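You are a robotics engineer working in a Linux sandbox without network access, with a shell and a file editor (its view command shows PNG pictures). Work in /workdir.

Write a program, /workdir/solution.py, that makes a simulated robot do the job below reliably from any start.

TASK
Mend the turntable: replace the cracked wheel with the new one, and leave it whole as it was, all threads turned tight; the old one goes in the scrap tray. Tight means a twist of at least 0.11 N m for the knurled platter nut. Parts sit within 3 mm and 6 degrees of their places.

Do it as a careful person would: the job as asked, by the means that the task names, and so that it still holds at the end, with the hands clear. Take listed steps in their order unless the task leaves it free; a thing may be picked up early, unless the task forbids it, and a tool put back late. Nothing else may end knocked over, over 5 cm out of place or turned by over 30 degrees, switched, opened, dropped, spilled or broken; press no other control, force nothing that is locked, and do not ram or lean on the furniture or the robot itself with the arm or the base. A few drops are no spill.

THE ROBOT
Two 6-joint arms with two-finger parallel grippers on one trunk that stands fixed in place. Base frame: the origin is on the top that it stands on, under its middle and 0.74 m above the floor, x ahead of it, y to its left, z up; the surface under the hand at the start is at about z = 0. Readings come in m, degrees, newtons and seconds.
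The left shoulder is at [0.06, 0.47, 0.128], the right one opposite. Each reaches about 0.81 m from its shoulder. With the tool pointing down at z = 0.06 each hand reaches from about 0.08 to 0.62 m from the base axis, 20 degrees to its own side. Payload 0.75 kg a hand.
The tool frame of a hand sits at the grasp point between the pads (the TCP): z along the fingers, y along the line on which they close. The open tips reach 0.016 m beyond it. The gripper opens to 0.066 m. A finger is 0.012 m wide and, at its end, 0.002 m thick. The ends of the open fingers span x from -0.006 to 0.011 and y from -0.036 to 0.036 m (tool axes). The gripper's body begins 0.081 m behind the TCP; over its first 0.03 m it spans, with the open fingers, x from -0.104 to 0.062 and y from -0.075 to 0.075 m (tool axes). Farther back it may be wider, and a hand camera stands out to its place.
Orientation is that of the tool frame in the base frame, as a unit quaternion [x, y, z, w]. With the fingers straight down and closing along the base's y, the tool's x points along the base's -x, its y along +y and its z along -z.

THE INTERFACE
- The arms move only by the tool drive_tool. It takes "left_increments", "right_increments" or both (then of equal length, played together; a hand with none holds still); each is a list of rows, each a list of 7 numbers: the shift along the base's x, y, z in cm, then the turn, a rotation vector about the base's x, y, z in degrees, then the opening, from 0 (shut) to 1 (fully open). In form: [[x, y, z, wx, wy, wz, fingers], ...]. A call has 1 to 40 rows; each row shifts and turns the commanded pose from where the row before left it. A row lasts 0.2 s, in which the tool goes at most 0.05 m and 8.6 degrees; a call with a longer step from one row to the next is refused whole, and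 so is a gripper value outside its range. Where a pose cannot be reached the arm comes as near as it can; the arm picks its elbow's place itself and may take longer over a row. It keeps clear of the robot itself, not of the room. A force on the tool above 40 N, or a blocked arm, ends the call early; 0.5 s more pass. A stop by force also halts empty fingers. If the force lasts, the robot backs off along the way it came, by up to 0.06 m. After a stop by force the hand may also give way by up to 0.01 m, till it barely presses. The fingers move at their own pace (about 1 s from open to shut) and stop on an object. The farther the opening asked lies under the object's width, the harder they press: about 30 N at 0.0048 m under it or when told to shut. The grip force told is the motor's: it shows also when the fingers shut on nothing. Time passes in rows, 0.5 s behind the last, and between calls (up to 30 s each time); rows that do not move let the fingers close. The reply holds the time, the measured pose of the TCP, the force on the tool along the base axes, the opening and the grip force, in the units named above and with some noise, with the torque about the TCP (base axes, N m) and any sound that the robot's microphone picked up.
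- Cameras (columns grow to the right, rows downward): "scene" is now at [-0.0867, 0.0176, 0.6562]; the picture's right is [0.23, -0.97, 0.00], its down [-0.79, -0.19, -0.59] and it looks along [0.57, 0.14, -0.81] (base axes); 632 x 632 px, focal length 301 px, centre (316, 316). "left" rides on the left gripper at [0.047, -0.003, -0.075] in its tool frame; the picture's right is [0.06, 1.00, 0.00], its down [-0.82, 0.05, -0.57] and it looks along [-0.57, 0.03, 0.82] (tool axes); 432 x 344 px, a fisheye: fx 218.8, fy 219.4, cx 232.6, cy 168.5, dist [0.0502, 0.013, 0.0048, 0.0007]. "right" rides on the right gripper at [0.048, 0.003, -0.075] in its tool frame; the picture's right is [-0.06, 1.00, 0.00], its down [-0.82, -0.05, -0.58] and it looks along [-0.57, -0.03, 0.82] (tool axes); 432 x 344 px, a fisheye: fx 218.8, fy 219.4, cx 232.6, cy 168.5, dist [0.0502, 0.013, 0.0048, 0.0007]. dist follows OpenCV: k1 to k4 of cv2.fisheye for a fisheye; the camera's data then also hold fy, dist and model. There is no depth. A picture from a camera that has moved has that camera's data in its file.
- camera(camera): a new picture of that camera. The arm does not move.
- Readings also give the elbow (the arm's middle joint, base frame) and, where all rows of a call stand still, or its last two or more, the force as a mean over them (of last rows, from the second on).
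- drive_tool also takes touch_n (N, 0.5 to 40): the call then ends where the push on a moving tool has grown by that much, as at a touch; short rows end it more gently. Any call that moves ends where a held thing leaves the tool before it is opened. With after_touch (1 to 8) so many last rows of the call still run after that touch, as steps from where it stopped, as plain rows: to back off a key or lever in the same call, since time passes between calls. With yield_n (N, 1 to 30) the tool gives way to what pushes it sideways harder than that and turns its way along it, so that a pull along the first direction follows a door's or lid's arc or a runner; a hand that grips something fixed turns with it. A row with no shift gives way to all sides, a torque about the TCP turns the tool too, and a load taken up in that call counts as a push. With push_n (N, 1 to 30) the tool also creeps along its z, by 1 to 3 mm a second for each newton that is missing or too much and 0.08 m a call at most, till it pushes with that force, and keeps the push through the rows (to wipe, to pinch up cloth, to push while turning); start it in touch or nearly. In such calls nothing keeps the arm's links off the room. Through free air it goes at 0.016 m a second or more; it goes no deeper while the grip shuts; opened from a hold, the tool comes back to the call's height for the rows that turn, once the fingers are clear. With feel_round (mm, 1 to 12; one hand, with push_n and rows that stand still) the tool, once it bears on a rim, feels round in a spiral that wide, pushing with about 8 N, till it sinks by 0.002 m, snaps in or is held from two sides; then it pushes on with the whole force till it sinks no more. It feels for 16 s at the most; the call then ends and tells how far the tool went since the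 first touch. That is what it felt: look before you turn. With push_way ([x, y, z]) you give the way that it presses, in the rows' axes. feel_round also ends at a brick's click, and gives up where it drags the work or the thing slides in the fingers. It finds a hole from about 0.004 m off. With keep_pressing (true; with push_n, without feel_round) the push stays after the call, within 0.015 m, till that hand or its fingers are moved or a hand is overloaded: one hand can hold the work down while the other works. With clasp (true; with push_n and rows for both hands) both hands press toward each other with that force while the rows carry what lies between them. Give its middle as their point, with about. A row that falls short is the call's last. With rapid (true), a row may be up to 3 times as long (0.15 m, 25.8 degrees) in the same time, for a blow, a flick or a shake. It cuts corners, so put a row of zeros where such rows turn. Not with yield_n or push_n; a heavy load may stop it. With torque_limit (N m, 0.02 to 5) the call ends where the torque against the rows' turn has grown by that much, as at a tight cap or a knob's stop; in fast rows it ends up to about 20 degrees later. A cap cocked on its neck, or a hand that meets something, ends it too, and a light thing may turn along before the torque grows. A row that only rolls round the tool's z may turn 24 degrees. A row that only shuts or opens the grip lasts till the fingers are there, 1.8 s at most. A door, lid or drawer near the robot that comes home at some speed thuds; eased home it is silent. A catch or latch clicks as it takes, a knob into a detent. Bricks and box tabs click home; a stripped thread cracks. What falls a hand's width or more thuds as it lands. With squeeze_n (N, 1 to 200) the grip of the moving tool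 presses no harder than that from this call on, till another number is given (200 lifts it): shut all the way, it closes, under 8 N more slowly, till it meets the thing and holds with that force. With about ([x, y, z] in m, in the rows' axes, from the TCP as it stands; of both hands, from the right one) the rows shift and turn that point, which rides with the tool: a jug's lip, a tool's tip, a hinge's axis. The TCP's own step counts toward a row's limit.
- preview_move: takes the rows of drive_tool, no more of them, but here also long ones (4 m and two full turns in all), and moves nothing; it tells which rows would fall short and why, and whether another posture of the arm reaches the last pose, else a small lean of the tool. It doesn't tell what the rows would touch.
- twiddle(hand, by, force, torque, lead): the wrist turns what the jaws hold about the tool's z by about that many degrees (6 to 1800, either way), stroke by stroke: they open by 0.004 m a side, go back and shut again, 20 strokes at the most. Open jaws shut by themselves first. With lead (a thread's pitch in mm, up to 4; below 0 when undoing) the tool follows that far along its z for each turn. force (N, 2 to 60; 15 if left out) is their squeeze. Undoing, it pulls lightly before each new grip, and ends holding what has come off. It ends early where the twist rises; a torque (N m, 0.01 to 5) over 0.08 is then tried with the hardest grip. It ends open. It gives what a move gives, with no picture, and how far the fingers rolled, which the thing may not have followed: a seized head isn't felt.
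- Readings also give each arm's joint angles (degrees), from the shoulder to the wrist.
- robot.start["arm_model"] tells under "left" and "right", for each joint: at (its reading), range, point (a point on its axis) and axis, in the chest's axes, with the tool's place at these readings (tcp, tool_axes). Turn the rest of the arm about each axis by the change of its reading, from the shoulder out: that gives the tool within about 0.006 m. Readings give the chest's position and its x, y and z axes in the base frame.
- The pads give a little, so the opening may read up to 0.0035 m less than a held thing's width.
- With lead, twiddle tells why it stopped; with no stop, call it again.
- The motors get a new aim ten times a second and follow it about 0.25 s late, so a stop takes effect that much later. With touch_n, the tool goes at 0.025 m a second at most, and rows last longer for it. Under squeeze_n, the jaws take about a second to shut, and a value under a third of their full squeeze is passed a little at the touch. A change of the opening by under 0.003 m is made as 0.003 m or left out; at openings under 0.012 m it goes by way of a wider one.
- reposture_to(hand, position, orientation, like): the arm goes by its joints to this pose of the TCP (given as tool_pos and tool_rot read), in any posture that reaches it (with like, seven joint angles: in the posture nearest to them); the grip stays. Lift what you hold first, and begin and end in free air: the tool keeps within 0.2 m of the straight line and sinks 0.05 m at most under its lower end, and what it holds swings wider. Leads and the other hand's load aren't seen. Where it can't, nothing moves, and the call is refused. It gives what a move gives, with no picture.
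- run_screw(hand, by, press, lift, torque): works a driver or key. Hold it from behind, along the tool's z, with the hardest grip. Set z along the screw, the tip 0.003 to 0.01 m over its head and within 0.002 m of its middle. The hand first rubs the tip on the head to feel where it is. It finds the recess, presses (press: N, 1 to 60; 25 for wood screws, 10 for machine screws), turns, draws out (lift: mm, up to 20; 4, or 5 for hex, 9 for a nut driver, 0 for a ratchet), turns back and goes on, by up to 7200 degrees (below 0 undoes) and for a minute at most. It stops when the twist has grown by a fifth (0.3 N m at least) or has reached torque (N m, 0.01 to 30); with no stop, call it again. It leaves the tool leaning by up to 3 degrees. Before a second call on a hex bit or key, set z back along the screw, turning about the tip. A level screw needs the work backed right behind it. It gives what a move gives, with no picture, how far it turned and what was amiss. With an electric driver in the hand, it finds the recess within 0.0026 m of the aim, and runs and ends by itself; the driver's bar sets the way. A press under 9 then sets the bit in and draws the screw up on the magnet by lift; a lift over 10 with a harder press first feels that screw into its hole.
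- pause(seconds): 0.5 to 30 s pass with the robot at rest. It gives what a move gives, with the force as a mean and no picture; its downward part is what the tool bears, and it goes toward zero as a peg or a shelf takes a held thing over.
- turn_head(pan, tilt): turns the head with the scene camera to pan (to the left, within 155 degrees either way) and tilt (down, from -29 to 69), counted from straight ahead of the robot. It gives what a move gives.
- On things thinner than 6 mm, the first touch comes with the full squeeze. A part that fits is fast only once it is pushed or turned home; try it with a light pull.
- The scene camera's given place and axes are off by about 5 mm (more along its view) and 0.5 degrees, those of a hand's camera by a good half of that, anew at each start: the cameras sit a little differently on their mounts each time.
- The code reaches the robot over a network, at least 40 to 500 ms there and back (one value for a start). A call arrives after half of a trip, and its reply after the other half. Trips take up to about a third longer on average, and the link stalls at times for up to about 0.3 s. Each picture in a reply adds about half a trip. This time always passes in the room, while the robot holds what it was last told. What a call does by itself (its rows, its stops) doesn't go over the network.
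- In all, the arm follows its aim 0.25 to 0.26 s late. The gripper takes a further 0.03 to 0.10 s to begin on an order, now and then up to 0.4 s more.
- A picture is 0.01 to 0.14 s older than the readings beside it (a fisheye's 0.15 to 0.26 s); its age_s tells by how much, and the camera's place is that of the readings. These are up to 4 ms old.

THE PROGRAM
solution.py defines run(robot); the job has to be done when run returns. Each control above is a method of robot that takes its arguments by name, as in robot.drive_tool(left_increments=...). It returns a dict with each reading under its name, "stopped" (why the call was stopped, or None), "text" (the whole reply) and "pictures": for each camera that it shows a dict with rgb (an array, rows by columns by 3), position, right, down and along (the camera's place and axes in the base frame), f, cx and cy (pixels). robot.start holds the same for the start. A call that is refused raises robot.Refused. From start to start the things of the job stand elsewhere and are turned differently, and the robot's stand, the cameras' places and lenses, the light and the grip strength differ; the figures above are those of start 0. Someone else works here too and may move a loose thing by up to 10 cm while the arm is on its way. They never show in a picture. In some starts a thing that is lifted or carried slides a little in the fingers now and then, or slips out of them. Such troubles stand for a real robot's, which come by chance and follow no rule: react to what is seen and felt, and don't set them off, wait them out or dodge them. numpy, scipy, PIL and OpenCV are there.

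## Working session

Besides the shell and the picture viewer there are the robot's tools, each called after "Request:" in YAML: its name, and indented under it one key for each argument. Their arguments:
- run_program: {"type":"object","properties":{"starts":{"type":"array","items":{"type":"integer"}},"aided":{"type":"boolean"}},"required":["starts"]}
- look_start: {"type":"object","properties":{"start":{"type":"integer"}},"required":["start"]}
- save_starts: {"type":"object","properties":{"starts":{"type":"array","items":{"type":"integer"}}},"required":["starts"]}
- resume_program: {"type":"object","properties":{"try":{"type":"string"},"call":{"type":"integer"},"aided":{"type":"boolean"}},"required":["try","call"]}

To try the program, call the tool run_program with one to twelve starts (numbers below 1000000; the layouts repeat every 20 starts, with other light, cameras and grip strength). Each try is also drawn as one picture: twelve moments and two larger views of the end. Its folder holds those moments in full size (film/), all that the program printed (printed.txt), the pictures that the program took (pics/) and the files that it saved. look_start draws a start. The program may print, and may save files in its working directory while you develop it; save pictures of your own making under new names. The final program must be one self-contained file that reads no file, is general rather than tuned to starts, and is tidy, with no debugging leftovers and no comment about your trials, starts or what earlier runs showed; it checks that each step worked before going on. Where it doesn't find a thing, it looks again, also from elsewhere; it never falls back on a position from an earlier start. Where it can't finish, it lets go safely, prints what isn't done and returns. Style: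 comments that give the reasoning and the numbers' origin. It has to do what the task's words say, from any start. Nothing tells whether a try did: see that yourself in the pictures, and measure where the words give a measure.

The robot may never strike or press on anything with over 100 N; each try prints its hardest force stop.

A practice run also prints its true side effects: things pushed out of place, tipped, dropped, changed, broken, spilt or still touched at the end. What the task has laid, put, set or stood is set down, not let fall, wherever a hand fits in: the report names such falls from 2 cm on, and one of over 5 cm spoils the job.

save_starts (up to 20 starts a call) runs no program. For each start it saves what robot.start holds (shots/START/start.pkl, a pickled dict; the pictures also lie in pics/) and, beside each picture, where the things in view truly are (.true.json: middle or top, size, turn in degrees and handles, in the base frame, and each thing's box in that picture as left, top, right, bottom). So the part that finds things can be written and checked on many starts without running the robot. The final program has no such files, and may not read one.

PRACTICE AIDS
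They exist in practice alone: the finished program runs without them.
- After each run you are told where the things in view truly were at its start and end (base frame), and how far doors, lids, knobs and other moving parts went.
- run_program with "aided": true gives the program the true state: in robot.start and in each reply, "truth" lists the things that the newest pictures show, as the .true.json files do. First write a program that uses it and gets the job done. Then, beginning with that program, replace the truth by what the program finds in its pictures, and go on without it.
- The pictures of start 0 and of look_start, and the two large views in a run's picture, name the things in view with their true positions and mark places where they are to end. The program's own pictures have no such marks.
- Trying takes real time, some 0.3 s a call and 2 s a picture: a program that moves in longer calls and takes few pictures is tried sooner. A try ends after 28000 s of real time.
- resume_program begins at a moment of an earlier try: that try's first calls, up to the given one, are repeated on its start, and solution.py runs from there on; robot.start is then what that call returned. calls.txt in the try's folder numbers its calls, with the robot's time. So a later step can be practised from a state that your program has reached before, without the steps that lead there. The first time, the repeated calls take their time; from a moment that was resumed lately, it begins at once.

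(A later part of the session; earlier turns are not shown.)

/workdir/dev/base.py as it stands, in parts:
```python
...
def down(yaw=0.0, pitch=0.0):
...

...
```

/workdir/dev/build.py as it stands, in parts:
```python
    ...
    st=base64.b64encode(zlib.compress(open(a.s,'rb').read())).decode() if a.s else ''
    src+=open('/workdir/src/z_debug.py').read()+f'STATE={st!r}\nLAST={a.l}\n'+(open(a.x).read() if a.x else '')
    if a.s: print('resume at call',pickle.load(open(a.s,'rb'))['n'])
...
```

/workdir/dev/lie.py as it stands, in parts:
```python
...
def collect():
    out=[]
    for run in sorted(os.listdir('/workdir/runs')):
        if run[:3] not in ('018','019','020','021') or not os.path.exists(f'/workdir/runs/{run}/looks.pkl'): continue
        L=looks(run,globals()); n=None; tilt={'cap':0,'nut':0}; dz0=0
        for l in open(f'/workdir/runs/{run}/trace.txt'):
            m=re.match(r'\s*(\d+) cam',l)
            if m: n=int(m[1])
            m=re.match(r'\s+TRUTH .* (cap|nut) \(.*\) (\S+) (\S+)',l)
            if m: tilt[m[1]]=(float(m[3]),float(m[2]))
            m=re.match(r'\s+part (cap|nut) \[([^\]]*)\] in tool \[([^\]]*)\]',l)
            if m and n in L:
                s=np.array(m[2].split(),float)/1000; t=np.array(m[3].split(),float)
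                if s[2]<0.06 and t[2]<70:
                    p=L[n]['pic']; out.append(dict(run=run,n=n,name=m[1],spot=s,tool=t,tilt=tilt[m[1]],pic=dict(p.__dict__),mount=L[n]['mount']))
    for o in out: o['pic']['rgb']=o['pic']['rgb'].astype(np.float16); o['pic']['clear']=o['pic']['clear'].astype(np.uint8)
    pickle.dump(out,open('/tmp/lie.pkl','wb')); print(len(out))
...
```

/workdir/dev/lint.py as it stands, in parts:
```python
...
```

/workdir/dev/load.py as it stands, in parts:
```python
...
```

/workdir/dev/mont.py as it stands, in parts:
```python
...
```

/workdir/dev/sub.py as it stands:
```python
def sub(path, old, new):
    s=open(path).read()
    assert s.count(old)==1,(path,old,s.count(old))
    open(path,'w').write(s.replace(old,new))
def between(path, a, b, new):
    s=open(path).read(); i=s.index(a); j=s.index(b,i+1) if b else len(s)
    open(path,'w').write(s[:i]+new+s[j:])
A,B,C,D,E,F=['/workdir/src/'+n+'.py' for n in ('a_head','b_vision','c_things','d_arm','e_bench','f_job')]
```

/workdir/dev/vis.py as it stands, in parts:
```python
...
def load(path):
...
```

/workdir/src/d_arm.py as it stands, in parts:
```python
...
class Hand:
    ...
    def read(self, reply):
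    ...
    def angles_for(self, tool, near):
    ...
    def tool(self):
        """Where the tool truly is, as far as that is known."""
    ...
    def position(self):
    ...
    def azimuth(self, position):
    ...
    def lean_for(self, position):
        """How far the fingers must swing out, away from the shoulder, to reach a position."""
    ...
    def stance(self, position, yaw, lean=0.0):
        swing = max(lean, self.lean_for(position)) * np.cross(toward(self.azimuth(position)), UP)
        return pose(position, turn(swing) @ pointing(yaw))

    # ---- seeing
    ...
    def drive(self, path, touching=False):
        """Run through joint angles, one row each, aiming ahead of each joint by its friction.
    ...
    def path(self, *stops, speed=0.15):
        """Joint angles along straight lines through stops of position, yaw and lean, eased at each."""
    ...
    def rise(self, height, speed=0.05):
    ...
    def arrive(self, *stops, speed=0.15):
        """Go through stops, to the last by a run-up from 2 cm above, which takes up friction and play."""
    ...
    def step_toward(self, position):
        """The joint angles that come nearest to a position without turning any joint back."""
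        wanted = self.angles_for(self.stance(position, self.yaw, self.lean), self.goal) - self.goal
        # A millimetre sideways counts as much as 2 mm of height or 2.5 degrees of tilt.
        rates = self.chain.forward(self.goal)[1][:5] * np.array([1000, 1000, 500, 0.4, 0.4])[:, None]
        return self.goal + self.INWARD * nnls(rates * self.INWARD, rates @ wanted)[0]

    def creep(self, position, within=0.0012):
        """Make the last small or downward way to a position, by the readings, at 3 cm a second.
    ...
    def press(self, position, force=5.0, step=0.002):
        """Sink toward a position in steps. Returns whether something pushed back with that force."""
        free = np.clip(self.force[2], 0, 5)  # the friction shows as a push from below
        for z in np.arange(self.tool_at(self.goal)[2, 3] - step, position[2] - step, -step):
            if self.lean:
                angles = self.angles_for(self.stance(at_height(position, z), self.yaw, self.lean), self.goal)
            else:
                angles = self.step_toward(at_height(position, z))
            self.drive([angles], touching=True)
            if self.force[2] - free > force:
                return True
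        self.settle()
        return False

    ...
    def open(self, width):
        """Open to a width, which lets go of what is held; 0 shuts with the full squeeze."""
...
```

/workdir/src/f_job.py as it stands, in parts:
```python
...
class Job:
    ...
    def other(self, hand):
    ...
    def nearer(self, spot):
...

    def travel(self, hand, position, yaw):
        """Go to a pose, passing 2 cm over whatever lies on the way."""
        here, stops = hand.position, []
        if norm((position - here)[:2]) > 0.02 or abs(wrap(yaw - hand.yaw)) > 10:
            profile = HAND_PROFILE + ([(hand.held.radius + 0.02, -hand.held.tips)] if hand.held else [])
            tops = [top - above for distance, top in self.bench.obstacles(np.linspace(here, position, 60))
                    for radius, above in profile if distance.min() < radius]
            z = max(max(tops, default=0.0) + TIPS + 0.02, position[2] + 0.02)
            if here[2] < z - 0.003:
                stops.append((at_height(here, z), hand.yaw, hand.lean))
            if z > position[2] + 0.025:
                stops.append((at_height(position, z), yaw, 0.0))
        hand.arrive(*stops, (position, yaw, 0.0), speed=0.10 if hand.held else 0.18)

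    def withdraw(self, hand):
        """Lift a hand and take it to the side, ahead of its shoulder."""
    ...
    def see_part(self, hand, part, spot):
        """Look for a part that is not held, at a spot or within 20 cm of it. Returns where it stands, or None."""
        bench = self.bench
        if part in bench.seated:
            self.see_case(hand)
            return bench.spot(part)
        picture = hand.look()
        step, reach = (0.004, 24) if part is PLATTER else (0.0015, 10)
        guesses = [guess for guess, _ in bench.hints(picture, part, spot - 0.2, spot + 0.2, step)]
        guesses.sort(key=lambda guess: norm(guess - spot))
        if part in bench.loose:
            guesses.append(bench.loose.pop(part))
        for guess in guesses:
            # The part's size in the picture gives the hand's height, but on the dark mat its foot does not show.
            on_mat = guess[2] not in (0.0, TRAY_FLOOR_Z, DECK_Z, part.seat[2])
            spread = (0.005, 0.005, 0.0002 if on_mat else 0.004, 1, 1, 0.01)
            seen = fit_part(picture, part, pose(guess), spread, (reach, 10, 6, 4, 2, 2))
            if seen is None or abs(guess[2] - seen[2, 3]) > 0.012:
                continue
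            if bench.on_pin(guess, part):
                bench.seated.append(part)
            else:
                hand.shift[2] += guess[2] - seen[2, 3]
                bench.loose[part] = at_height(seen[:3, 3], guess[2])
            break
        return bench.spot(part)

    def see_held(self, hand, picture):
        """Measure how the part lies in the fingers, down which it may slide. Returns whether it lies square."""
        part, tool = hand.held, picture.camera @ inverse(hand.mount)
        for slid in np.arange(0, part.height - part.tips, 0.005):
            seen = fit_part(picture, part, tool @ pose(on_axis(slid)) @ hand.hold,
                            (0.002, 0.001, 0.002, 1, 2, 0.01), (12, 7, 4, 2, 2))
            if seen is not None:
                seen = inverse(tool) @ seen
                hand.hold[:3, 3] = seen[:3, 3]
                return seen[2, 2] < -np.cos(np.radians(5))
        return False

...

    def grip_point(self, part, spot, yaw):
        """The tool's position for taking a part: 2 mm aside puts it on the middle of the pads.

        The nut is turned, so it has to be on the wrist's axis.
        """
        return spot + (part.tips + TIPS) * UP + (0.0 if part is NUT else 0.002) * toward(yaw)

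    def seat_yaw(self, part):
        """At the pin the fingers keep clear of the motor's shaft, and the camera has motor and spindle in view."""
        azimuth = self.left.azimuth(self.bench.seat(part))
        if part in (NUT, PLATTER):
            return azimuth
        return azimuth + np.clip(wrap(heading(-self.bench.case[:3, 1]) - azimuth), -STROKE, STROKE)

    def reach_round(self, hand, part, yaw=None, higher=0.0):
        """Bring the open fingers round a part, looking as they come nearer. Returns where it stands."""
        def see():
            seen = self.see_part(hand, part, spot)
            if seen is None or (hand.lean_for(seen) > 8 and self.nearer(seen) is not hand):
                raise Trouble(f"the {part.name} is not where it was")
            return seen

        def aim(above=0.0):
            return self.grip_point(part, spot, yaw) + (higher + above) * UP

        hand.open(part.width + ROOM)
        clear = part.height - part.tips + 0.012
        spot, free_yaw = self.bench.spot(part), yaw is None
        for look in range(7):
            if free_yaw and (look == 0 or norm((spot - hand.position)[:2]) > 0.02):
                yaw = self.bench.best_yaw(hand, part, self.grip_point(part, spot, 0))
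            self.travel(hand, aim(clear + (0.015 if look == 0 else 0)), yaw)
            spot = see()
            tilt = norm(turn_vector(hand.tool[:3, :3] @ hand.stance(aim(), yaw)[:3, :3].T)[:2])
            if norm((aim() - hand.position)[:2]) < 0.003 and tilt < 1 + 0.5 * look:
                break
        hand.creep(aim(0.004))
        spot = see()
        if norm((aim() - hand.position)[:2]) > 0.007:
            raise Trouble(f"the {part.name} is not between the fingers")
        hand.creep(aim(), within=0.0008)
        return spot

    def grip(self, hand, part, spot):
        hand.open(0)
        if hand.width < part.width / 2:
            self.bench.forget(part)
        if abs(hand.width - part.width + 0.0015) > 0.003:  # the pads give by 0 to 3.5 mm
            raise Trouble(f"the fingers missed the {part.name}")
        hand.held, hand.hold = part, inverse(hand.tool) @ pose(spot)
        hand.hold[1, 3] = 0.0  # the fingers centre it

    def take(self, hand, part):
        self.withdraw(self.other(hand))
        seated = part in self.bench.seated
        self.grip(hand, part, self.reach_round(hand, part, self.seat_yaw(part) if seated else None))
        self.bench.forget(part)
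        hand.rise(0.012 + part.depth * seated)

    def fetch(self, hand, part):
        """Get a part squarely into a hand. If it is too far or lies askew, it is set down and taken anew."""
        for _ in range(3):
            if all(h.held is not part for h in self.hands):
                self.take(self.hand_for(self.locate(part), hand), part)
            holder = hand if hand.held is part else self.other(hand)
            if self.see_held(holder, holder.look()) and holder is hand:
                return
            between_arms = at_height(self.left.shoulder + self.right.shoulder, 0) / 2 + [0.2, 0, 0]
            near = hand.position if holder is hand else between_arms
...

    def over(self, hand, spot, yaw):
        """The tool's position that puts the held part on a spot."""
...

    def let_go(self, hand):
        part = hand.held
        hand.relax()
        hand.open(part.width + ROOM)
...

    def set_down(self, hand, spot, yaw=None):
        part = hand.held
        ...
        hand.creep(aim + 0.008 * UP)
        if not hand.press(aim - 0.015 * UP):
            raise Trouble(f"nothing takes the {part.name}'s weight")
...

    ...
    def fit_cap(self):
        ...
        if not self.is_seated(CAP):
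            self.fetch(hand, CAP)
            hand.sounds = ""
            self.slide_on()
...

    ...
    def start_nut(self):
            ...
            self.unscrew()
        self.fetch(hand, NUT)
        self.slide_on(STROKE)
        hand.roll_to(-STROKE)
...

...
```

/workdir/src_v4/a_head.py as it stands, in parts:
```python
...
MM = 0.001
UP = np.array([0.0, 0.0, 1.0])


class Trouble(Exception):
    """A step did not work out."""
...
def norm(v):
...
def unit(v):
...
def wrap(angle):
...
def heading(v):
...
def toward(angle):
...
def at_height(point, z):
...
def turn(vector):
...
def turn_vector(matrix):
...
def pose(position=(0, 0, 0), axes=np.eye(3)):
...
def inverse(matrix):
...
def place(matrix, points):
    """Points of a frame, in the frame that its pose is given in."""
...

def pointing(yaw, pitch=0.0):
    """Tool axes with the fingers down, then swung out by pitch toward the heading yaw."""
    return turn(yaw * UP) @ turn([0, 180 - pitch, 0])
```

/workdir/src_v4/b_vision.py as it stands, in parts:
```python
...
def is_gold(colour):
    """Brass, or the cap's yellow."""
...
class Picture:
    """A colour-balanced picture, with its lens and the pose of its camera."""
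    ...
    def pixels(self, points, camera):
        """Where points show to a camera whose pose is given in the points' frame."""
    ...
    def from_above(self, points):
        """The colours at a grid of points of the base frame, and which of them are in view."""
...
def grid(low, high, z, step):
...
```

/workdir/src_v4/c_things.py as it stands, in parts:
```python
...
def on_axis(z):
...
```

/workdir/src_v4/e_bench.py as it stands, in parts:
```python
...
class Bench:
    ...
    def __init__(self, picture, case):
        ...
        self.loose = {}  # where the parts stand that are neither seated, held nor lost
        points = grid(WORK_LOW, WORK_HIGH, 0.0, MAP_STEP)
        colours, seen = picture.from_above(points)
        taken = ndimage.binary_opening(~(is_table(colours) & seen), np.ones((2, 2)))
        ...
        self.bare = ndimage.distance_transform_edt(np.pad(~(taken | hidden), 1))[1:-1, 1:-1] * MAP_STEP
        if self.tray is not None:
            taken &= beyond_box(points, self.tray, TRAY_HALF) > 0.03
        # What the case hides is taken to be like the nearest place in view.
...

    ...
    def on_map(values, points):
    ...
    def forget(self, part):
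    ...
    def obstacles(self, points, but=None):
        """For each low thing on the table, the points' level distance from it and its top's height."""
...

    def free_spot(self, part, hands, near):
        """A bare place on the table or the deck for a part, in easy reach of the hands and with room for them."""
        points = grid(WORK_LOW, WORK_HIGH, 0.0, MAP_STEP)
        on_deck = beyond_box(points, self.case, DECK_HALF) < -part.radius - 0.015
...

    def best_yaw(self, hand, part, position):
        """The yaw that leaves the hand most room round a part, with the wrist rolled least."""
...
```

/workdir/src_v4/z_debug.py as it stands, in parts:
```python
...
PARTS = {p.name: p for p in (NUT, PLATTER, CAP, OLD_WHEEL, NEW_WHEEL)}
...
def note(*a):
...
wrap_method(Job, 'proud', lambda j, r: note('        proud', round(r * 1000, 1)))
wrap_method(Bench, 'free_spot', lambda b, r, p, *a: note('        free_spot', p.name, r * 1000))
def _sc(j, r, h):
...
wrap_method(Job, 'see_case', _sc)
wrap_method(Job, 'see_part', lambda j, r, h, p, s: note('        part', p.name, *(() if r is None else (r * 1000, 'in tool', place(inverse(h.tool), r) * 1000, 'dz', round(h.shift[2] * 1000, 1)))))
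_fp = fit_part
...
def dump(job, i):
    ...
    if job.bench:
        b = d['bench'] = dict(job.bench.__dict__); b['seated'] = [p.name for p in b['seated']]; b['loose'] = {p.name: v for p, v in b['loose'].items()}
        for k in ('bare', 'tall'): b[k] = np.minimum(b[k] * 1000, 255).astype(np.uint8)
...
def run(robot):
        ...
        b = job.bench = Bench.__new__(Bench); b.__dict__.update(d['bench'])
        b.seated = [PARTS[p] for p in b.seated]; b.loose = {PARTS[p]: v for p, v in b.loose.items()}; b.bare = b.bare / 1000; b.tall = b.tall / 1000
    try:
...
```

```bash
cd /workdir && cat > /tmp/c.py <<'E'
exec(open('/workdir/dev/load.py').read())
def how(picture, part, spot):
    labels = ndimage.label(ndimage.binary_fill_holes(is_gold(picture.rgb)))[0]
    column, row = picture.pixels(spot + part.height / 2 * UP, picture.camera).astype(int)
    if not labels[row, column]: return None
    patch = np.argwhere(labels == labels[row, column])[:, ::-1]
    ways = rim(np.zeros(3), 1, None).points[:, :2]
    body = np.concatenate([rim(on_axis(z * part.height / 2), part.radius, None).points for z in (-1, 1)])
    def extent(pixels):
        e = (pixels @ ways.T).max(axis=0)
        return e
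    seen = extent(patch)
    res=[]
    for lie in [None] + list(range(0, 180, 5)):
        axes = np.eye(3) if lie is None else turn(lie * UP) @ turn([0, 90, 0])
        middle = spot + (part.height / 2 if lie is None else part.radius) * UP
        model = extent(picture.pixels(place(pose(middle, axes), body), picture.camera))
        A = np.c_[ways, np.ones(len(ways))]
        x, r, *_ = np.linalg.lstsq(A, seen - model, rcond=None)
        res.append((np.sqrt(r[0] / len(ways)), lie, x))
    top = picture.from_above(spot + part.height * UP + np.array([rim(np.zeros(3), r, None).points[::4] for r in (0.001, 0.0055)]))[0][..., 1]
    return res[0], min(res[1:], key=lambda r: r[0]), np.median(top[0]) / np.median(top[1])
D=pickle.load(open('/tmp/lie.pkl','rb')); norm_rows={'cap':[],'nut':[]}
for o in D:
    p=Picture.__new__(Picture); p.__dict__=o['pic']; p.rgb=p.rgb.astype(np.float32); p.clear=p.clear.astype(np.float32)
    r=how(p,{'cap':CAP,'nut':NUT}[o['name']],o['spot']); t=o['tilt'][0] if o['tilt'] else 0
    if r is None: print('none',o['run'],o['n']); continue
    if t>20: print(o['run'],o['n'],o['name'],o['tilt'],o['tool'][2].round(),'up %.2f lie %.2f'%(r[0][0],r[1][0]),r[1][1],r[1][2],'hole %.2f'%r[2])
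    else: norm_rows[o['name']].append((r[0][0],r[1][0],r[1][0]/r[0][0],r[2],o['tool'][2],r[0][2][2]))
for k,v in norm_rows.items():
    v=np.array(v)
    for lo,hi in((0,30),(30,70)):
        w=v[(v[:,4]>lo)&(v[:,4]<=hi)]; print(k,lo,hi,len(w)); print(np.percentile(w,[0,5,50,95,100],axis=0).T)
E
python3 /tmp/c.py
```

```text
none 020_start3403 423
020_start3505 433 nut (178.0, 16.0) 52.0 up 0.56 lie 2.12 150 [-0.61 -0.26 -0.35] hole 0.37
020_start3505 436 nut (178.0, 16.0) 42.0 up 0.54 lie 2.01 145 [-0.75 -4.89 -1.39] hole 0.25
020_start3505 439 nut (178.0, 16.0) 24.0 up 0.52 lie 2.14 135 [-0.57 -5.4  -1.7 ] hole 0.37
020_start3708 197 cap (88.0, -80.0) 52.0 up 1.00 lie 0.42 15 [ 0.11  0.11 -0.9 ] hole 1.03
020_start3708 200 cap (88.0, -80.0) 20.0 up 1.34 lie 0.55 15 [-0.16 -1.11 -0.74] hole 1.16
020_start3708 353 cap (88.0, 47.0) 51.0 up 1.09 lie 0.42 140 [ 0.13  1.38 -1.35] hole 1.16
020_start3708 356 cap (88.0, 47.0) 38.0 up 1.17 lie 0.40 135 [ 0.01 -2.1  -1.56] hole 1.13
020_start3708 376 cap (88.0, 47.0) 54.0 up 1.21 lie 0.40 140 [ 0.49 -2.9  -1.18] hole 1.13
020_start3708 379 cap (88.0, 47.0) 35.0 up 1.33 lie 0.31 140 [ 0.29  1.57 -1.15] hole 1.07
020_start3708 382 cap (88.0, 47.0) 25.0 up 1.36 lie 0.37 140 [ 0.12 -5.51 -1.5 ] hole 1.07
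020_start4015 137 cap (88.0, -91.0) 51.0 up 1.04 lie 0.34 0 [-0.18 -0.24 -0.7 ] hole 1.20
020_start4015 140 cap (88.0, -91.0) 20.0 up 1.17 lie 0.36 0 [-1.   -2.27 -0.96] hole 1.06
020_start4015 231 cap (88.0, -142.0) 53.0 up 1.27 lie 0.32 130 [-0.19 -0.03 -1.16] hole 1.17
020_start4015 234 cap (88.0, -142.0) 39.0 up 1.21 lie 0.37 130 [-0.47 -1.29 -1.49] hole 1.14
020_start4015 236 cap (88.0, -142.0) 23.0 up 1.18 lie 0.43 130 [-0.82 -2.91 -1.65] hole 1.05
020_start4015 292 cap (180.0, -6.0) 50.0 up 0.39 lie 1.28 130 [-0.53 -0.48 -0.21] hole 0.40
020_start4015 295 cap (180.0, -6.0) 40.0 up 0.62 lie 1.04 105 [-0.4  -3.22 -0.6 ] hole 0.81
020_start4015 297 cap (180.0, -6.0) 17.0 up 0.49 lie 1.31 120 [ 0.06  3.44 -0.43] hole 0.45
020_start4015 351 cap (180.0, 9.0) 51.0 up 0.42 lie 1.10 95 [-0.04  0.92 -0.35] hole 0.37
020_start4015 355 cap (180.0, 9.0) 37.0 up 0.56 lie 1.01 120 [-0.34 -1.27 -0.64] hole 0.49
020_start4015 358 cap (180.0, 9.0) 21.0 up 0.60 lie 1.24 120 [-0.26 -1.42 -0.94] hole 0.52
cap 0 30 44
[[ 0.16  0.21  0.29  0.36  0.4 ]
 [ 0.94  0.97  1.12  1.2   1.23]
 [ 2.43  2.78  3.87  5.34  6.95]
 [ 0.92  0.93  1.02  1.09  1.16]
 [18.62 20.38 22.67 23.84 24.44]
 [-1.46 -1.35 -1.09 -0.82 -0.67]]
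cap 30 70 54
[[ 0.21  0.25  0.32  0.41  1.1 ]
 [ 0.28  0.86  0.99  1.12  1.19]
 [ 0.92  2.28  3.04  4.01  4.71]
 [ 0.98  0.99  1.03  1.07  1.17]
 [36.15 37.65 51.74 54.42 58.39]
 [-1.82 -1.41 -0.81 -0.5  -0.23]]
nut 0 30 41
[[ 0.2   0.26  0.35  0.5   0.56]
 [ 1.78  1.81  2.18  2.41  2.55]
 [ 3.23  3.92  6.09  8.25  9.76]
 [ 0.95  0.98  1.01  1.04  1.06]
 [21.6  22.87 24.49 25.36 26.84]
 [-1.99 -1.77 -1.45 -1.16 -1.14]]
nut 30 70 50
[[ 0.3   0.33  0.45  0.58  0.62]
 [ 0.75  1.83  2.09  2.33  2.43]
 [ 1.44  3.27  4.56  6.65  6.81]
 [ 0.93  0.94  0.99  1.03  1.1 ]
 [39.32 41.21 56.08 58.29 59.39]
 [-1.83 -1.69 -1.33 -0.93 -0.7 ]]
```

```bash
cd /workdir && python3 - <<'E'
import sys; sys.path.insert(0,'dev')
from sub import *
# ---- vision
s=open(C).read().rstrip()+'''


def find_lie(picture, part, spot):
    """How a nut or a cap lies near a spot: its place, and the way that its closed end points.

    A level way may be that of either end. The silhouettes are compared by how far they extend in
    each direction; the right one misses by under half a pixel, the wrong ones by a pixel or more.
    """
    labels = ndimage.label(ndimage.binary_fill_holes(is_gold(picture.rgb)))[0]
    middle = picture.pixels(spot + on_axis(part.height / 2), picture.camera)
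    label = ndimage.map_coordinates(labels, middle[::-1, None], order=0)[0]
    if not label:
        return spot, UP
    ways = rim(on_axis(0), 1, None).points[:, :2].T
    patch = (np.argwhere(labels == label)[:, ::-1] @ ways).max(axis=0)
    body = np.concatenate([rim(on_axis(z * part.height / 2), part.radius, None).points for z in (-1, 1)])

    def match(axes, height):
        here, along_x, along_y = (
            (picture.pixels(place(pose(spot + [x, y, height], axes), body), picture.camera) @ ways).max(axis=0)
            for x, y in ((0, 0), (MM, 0), (0, MM)))
        # Free are its place, and a pixel or so that the blur takes off all round.
        slopes = np.stack([along_x - here, along_y - here, np.ones_like(here)], -1)
        x, y, blur = solution = np.linalg.lstsq(slopes, patch - here, rcond=None)[0]
        miss = np.std(patch - here - slopes @ solution) + max(abs(blur + 1) - 1.5, 0)
        return miss, spot + MM * np.array([x, y, 0]), axes[:, 2]

    standing = match(np.eye(3), part.height / 2)
    lying = min((match(turn(yaw * UP) @ turn([0, 90, 0]), part.radius) for yaw in range(0, 180, 5)),
                key=lambda found: found[0])
    if lying[0] < min(0.6 * standing[0], 0.8):
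        return lying[1:]
    # The open end's hole is less than half as bright as the face round it.
    rings = np.array([rim(standing[1] + on_axis(part.height), radius, None).points for radius in (MM, 5.5 * MM)])
    hole, face = np.median(picture.from_above(rings)[0][..., 1], axis=1)
    return spot, (DOWN if hole < 0.7 * face else UP)
'''
open(C,'w').write(s)
sub(A,"UP = np.array([0.0, 0.0, 1.0])\n","UP, DOWN = np.array([0.0, 0.0, 1.0]), np.array([0.0, 0.0, -1.0])\n")
# ---- arm
sub(D,'''        swing = max(lean, self.lean_for(position)) * np.cross(toward(self.azimuth(position)), UP)
        return pose(position, turn(swing) @ pointing(yaw))
''','''        """The tool's pose, with the fingers swung by lean toward yaw and at least as far out as the reach needs."""
        out = toward(self.azimuth(position))
        swing = max(self.lean_for(position) - max(lean * toward(yaw) @ out, 0), 0)
        return pose(position, turn(swing * np.cross(out, UP)) @ pointing(yaw, lean))
''')
sub(D,'''        wanted = self.angles_for(self.stance(position, self.yaw, self.lean), self.goal) - self.goal
''','''        wanted = self.angles_for(self.stance(position, self.yaw, self.lean), self.goal) - self.goal
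        if self.lean:  # the joints' ways inward hold for an upright hand alone
            return self.goal + wanted
''')
sub(D,'''            if self.lean:
                angles = self.angles_for(self.stance(at_height(position, z), self.yaw, self.lean), self.goal)
            else:
                angles = self.step_toward(at_height(position, z))
            self.drive([angles], touching=True)
''','''            self.drive([self.step_toward(at_height(position, z))], touching=True)
''')
sub(A,"def pointing(yaw, pitch=0.0):","def pointing(yaw, lean):")
sub(A,"swung out by pitch toward","swung by lean toward")
sub(A,"180 - pitch","180 - lean")
# ---- bench
sub(E,'''        points = grid(WORK_LOW, WORK_HIGH, 0.0, MAP_STEP)
        colours, seen''','''        self.tumbled = {}  # the way that a nut's or cap's closed end points, if that is not up
        points = grid(WORK_LOW, WORK_HIGH, 0.0, MAP_STEP)
        colours, seen''')
sub(E,'''    def free_spot(self, part, hands, near):
        """A bare place on the table or the deck for a part, in easy reach of the hands and with room for them."""
''','''    def free_spot(self, part, hands, near, side=0):
        """A bare place on the table or the deck for a part, in easy reach of the hands and with room for them.

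        With a side, 1 or -1, there is also room to lean the hand, rolled a quarter turn to that side.
        """
''')
sub(E,'''        if self.tray is not None:
            lack[beyond_box''','''        if side:
            # The camera then comes down to 2 cm behind the fingers, and the box to 4 cm ahead of them.
            ahead = side * unit(np.cross(UP, points - hands[0].shoulder))
            for body, above in ((points - 0.09 * ahead, 0.015), (points + 0.15 * ahead, 0.03)):
                lack = np.maximum(lack, 0.10 - self.on_map(self.tall, body))
                for distance, top in self.obstacles(body, but=part):
                    lack = np.maximum(lack, np.where(top > points[..., 2] + above, 0.08 - distance, 0))
        if self.tray is not None:
            lack[beyond_box''')
# ---- job
sub(F,'''    def travel(self, hand, position, yaw):
        """Go to a pose, passing 2 cm over whatever lies on the way."""''','''    def travel(self, hand, position, yaw, lean=0.0):
        """Go to a pose, passing upright 2 cm over whatever lies on the way."""''')
sub(F,'''            if here[2] < z - 0.003:
                stops.append((at_height(here, z), hand.yaw, hand.lean))
            if z > position[2] + 0.025:
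                stops.append((at_height(position, z), yaw, 0.0))
        hand.arrive(*stops, (position, yaw, 0.0), speed''','''            if here[2] < z - 0.003 or hand.lean:
                stops.append((at_height(here, z), hand.yaw, 0.0))
            if z > position[2] + 0.025 or lean:
                stops.append((at_height(position, z), yaw, 0.0))
        hand.arrive(*stops, (position, yaw, lean), speed''')
sub(F,'''        for guess in guesses:
            # The part's size''','''        for guess in guesses:
            found, way = find_lie(picture, part, guess) if part in (NUT, CAP) else (guess, UP)
            bench.tumbled.pop(part, None)
            if way is not UP:
                bench.tumbled[part] = way
                if way is not DOWN:
                    bench.loose[part] = found
                    break
            # The part's size''')
sub(F,'''        part, tool = hand.held, picture.camera @ inverse(hand.mount)
        for slid''','''        part, tool = hand.held, picture.camera @ inverse(hand.mount)
        if part in self.bench.tumbled:
            return True
        for slid''')
between(F,"    def grip_point(","    def seat_yaw(",'''    def grip_point(self, part, spot, yaw, lean=0.0):
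        """The tool's position for taking a part: 2 mm aside puts it on the middle of the pads.

        The nut is turned, so it has to be on the wrist's axis.
        """
        middle = [0.0 if part is NUT else 0.002, 0.0, TIPS + part.tips - part.height / 2]
        return spot + on_axis(part.height / 2) - pointing(yaw, lean) @ middle

''')
between(F,"    def reach_round(","    def grip(",'''    def reach_round(self, hand, part, yaw=None, higher=0.0, lean=0.0):
        """Bring the open fingers round a part, looking as they come nearer. Returns where it stands."""
        def see():
            seen = self.see_part(hand, part, spot)
            if seen is None or (hand.lean_for(seen) > 8 and self.nearer(seen) is not hand):
                raise Trouble(f"the {part.name} is not where it was")
            return seen

        def aim(above=0.0):
            return self.grip_point(part, spot, yaw, lean) + (higher + above) * UP

        hand.open(part.width + ROOM)
        clear = part.height - part.tips + 0.012
        spot, free_yaw = self.bench.spot(part), yaw is None
        for look in range(7):
            if free_yaw and (look == 0 or norm((spot - hand.position)[:2]) > 0.02):
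                yaw = self.bench.best_yaw(hand, part, self.grip_point(part, spot, 0))
            self.travel(hand, aim(clear + (0.015 if look == 0 else 0)), yaw, lean)
            spot = see()
            tilt = norm(turn_vector(hand.tool[:3, :3] @ hand.stance(aim(), yaw, lean)[:3, :3].T)[:2])
            way = self.bench.tumbled.get(part, DOWN)
            swing = 0 if way is DOWN else wrap(2 * (heading(way) - yaw)) / 2  # the pads go along one that lies
            if abs(swing) > 10:
                yaw += swing - 180 * np.fix(wrap(yaw + swing - hand.azimuth(spot)) / STROKE)
            elif norm((aim() - hand.position)[:2]) < 0.003 and tilt < 1 + 0.5 * look:
                break
        hand.creep(aim(0.004))
        spot = see()
        if norm((aim() - hand.position)[:2]) > 0.007:
            raise Trouble(f"the {part.name} is not between the fingers")
        hand.creep(aim(), within=0.0008)
        return spot

''')
between(F,"    def take(","    def fetch(",'''    def take(self, hand, part, yaw=None, lean=0.0):
        self.withdraw(self.other(hand))
        seated = part in self.bench.seated
        self.grip(hand, part, self.reach_round(hand, part, self.seat_yaw(part) if seated else yaw, lean=lean))
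        self.bench.forget(part)
        hand.rise(0.012 + part.depth * seated)

''')
between(F,"    def over(","    def let_go(",'''    def fetch_upright(self, part):
        """Get the nut or the cap into the left hand, open end down.

        One that has tumbled is tipped a quarter turn at a time, by setting it down with the hand
        leaning. From its side it falls on an end beyond 36 degrees, from an end on its side beyond 60.
        The hand leans sideways, for outward its wrist would come straight.
        """
        hand, bench = self.left, self.bench
        if hand.held is part:  # after a failed try it gets a new look and a new grip
            self.set_down(hand, bench.free_spot(part, [hand], hand.position))
        self.fetch(hand, part)
        if part not in bench.tumbled:
            return
        spot = bench.free_spot(part, [hand], hand.position, side=1)
        yaw = hand.azimuth(spot) + 90
        for _ in range(5):
            if bench.tumbled[part] is DOWN:
                self.set_down(hand, spot, yaw)
                self.take(hand, part, yaw, lean=-30)
            self.set_down(hand, spot, yaw, lean=47)
            self.take(hand, part, yaw)
            if part not in bench.tumbled:
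                return self.fetch(hand, part)
        raise Trouble(f"the {part.name} cannot be stood up")

    def over(self, hand, spot, yaw, lean=0.0):
        """The tool's position that puts the held part on a spot."""
        near = abs(wrap(yaw - hand.yaw)) < 5 and lean == hand.lean and norm((spot - hand.position)[:2]) < 0.02
        return spot - (hand.tool if near else hand.stance(spot + TIPS * UP, yaw, lean))[:3, :3] @ hand.hold[:3, 3]

''')
between(F,"    def set_down(","        if not hand.press(",'''    def set_down(self, hand, spot, yaw=None, lean=0.0):
        part = hand.held
        self.withdraw(self.other(hand))
        if yaw is None:
            yaw = self.bench.best_yaw(hand, part, self.grip_point(part, spot, 0))
        rest = spot + part.radius * np.sin(np.radians(lean)) * UP  # tilted, it comes down on its edge
        self.travel(hand, self.over(hand, rest, yaw, lean) + 0.02 * UP, yaw, lean)
        self.see_held(hand, hand.look())
        aim = self.over(hand, rest, yaw, lean)
        hand.creep(aim + 0.008 * UP)
''')
sub(F,"            self.fetch(hand, CAP)\n","            self.fetch_upright(CAP)\n")
sub(F,"        self.fetch(hand, NUT)\n","        self.fetch_upright(NUT)\n")
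sub('/workdir/src/z_debug.py',"lambda b, r, p, *a: note('        free_spot'","lambda b, r, p, *a, **k: note('        free_spot'")
sub('/workdir/src/z_debug.py',"b['loose'] = {p.name: v for p, v in b['loose'].items()}","b['loose'] = {p.name: v for p, v in b['loose'].items()}; b['tumbled'] = {p.name: v for p, v in b['tumbled'].items()}")
sub('/workdir/src/z_debug.py',"b.bare = b.bare / 1000;","b.tumbled = {PARTS[p]: (DOWN if v[2] < -.5 else v) for p, v in d['bench'].get('tumbled', {}).items()}; b.bare = b.bare / 1000;")
sub('/workdir/src/z_debug.py',"'dz', round(h.shift[2] * 1000, 1)))))","'dz', round(h.shift[2] * 1000, 1), j.bench.tumbled.get(p, '')))))")
E
python3 dev/lint.py; sed -i 's/if s\[2\]<0.06 and t\[2\]<70:/if s[2]<0.06 or abs(s[2]-.086)<.001:/' dev/lie.py; python3 dev/lie.py; cat > /tmp/c.py <<'E'
exec(open('/workdir/dev/load.py').read())
import time,collections
D=pickle.load(open('/tmp/lie.pkl','rb')); cnt=collections.Counter(); t0=time.time()
for o in D:
    p=Picture.__new__(Picture); p.__dict__=o['pic']; p.rgb=p.rgb.astype(np.float32); p.clear=p.clear.astype(np.float32)
    s,w=find_lie(p,{'cap':CAP,'nut':NUT}[o['name']],o['spot']); t=o['tilt'][0] if o['tilt'] else 0
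    got='up' if w is UP else 'down' if w is DOWN else 'side'; true='up' if t<30 else 'down' if t>150 else 'side'
    cnt[o['name'],true,got]+=1
    if got!=true: print(o['run'],o['n'],o['name'],true,got,o['tool'],o['spot'][2])
print(cnt,(time.time()-t0)/len(D))
E
python3 /tmp/c.py
```

```text
unused ['_', '__init__', 'run']
deck_outlines {'eye'}
tray_outlines {'eye'}
long [] 1718
251
020_start2409 76 nut down side [-45.52  -3.35 101.98] 0.086
020_start2409 88 nut down up [-0.39  0.39 38.81] 0.086
020_start2409 91 nut down up [-1.66  0.83 25.95] 0.086
020_start2409 125 nut down up [-2.06  0.52 42.78] 0.086
020_start3708 193 cap side up [-40.03  -6.73 131.24] 0.058
020_start3913 98 nut down side [-44.97 -29.16 110.19] 0.086
020_start4015 133 cap side up [-35.77   1.27 135.09] 0.058
Counter({('cap', 'up', 'up'): 102, ('nut', 'up', 'up'): 98, ('nut', 'down', 'down'): 25, ('cap', 'side', 'side'): 13, ('cap', 'down', 'down'): 6, ('nut', 'down', 'up'): 3, ('nut', 'down', 'side'): 2, ('cap', 'side', 'up'): 2}) 0.013924566398103874
```

```bash
cd /workdir && ls && ls src dev && wc -l src/*.py
```

```text
dev
pics
runs
shots
solution.py
src
src_v1
src_v2
src_v3
src_v4
start0
dev:
ba.py
ba2.pkl
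ba2.py
ba3.py
base.py
brace.py
brace2.py
build.py
fake.py
fing.pkl
fing.py
kin.py
lay.py
lie.py
lint.py
load.py
looks.py
mont.py
reach.py
seg.sh
sub.py
t1.py
t_first.py
t_first2.py
t_nut.py
t_parts.py
t_see.py
t_slid.py
tr.sh
vis.py
why.sh
x_aim.py
x_feel.py
x_inject.py
x_move.py
x_nut.py
x_presscap.py
x_self.py
x_tq.py

src:
a_head.py
b_vision.py
c_things.py
d_arm.py
e_bench.py
f_job.py
z_debug.py
   83 src/a_head.py
  223 src/b_vision.py
  240 src/c_things.py
  384 src/d_arm.py
  145 src/e_bench.py
  643 src/f_job.py
  136 src/z_debug.py
 1854 total
```

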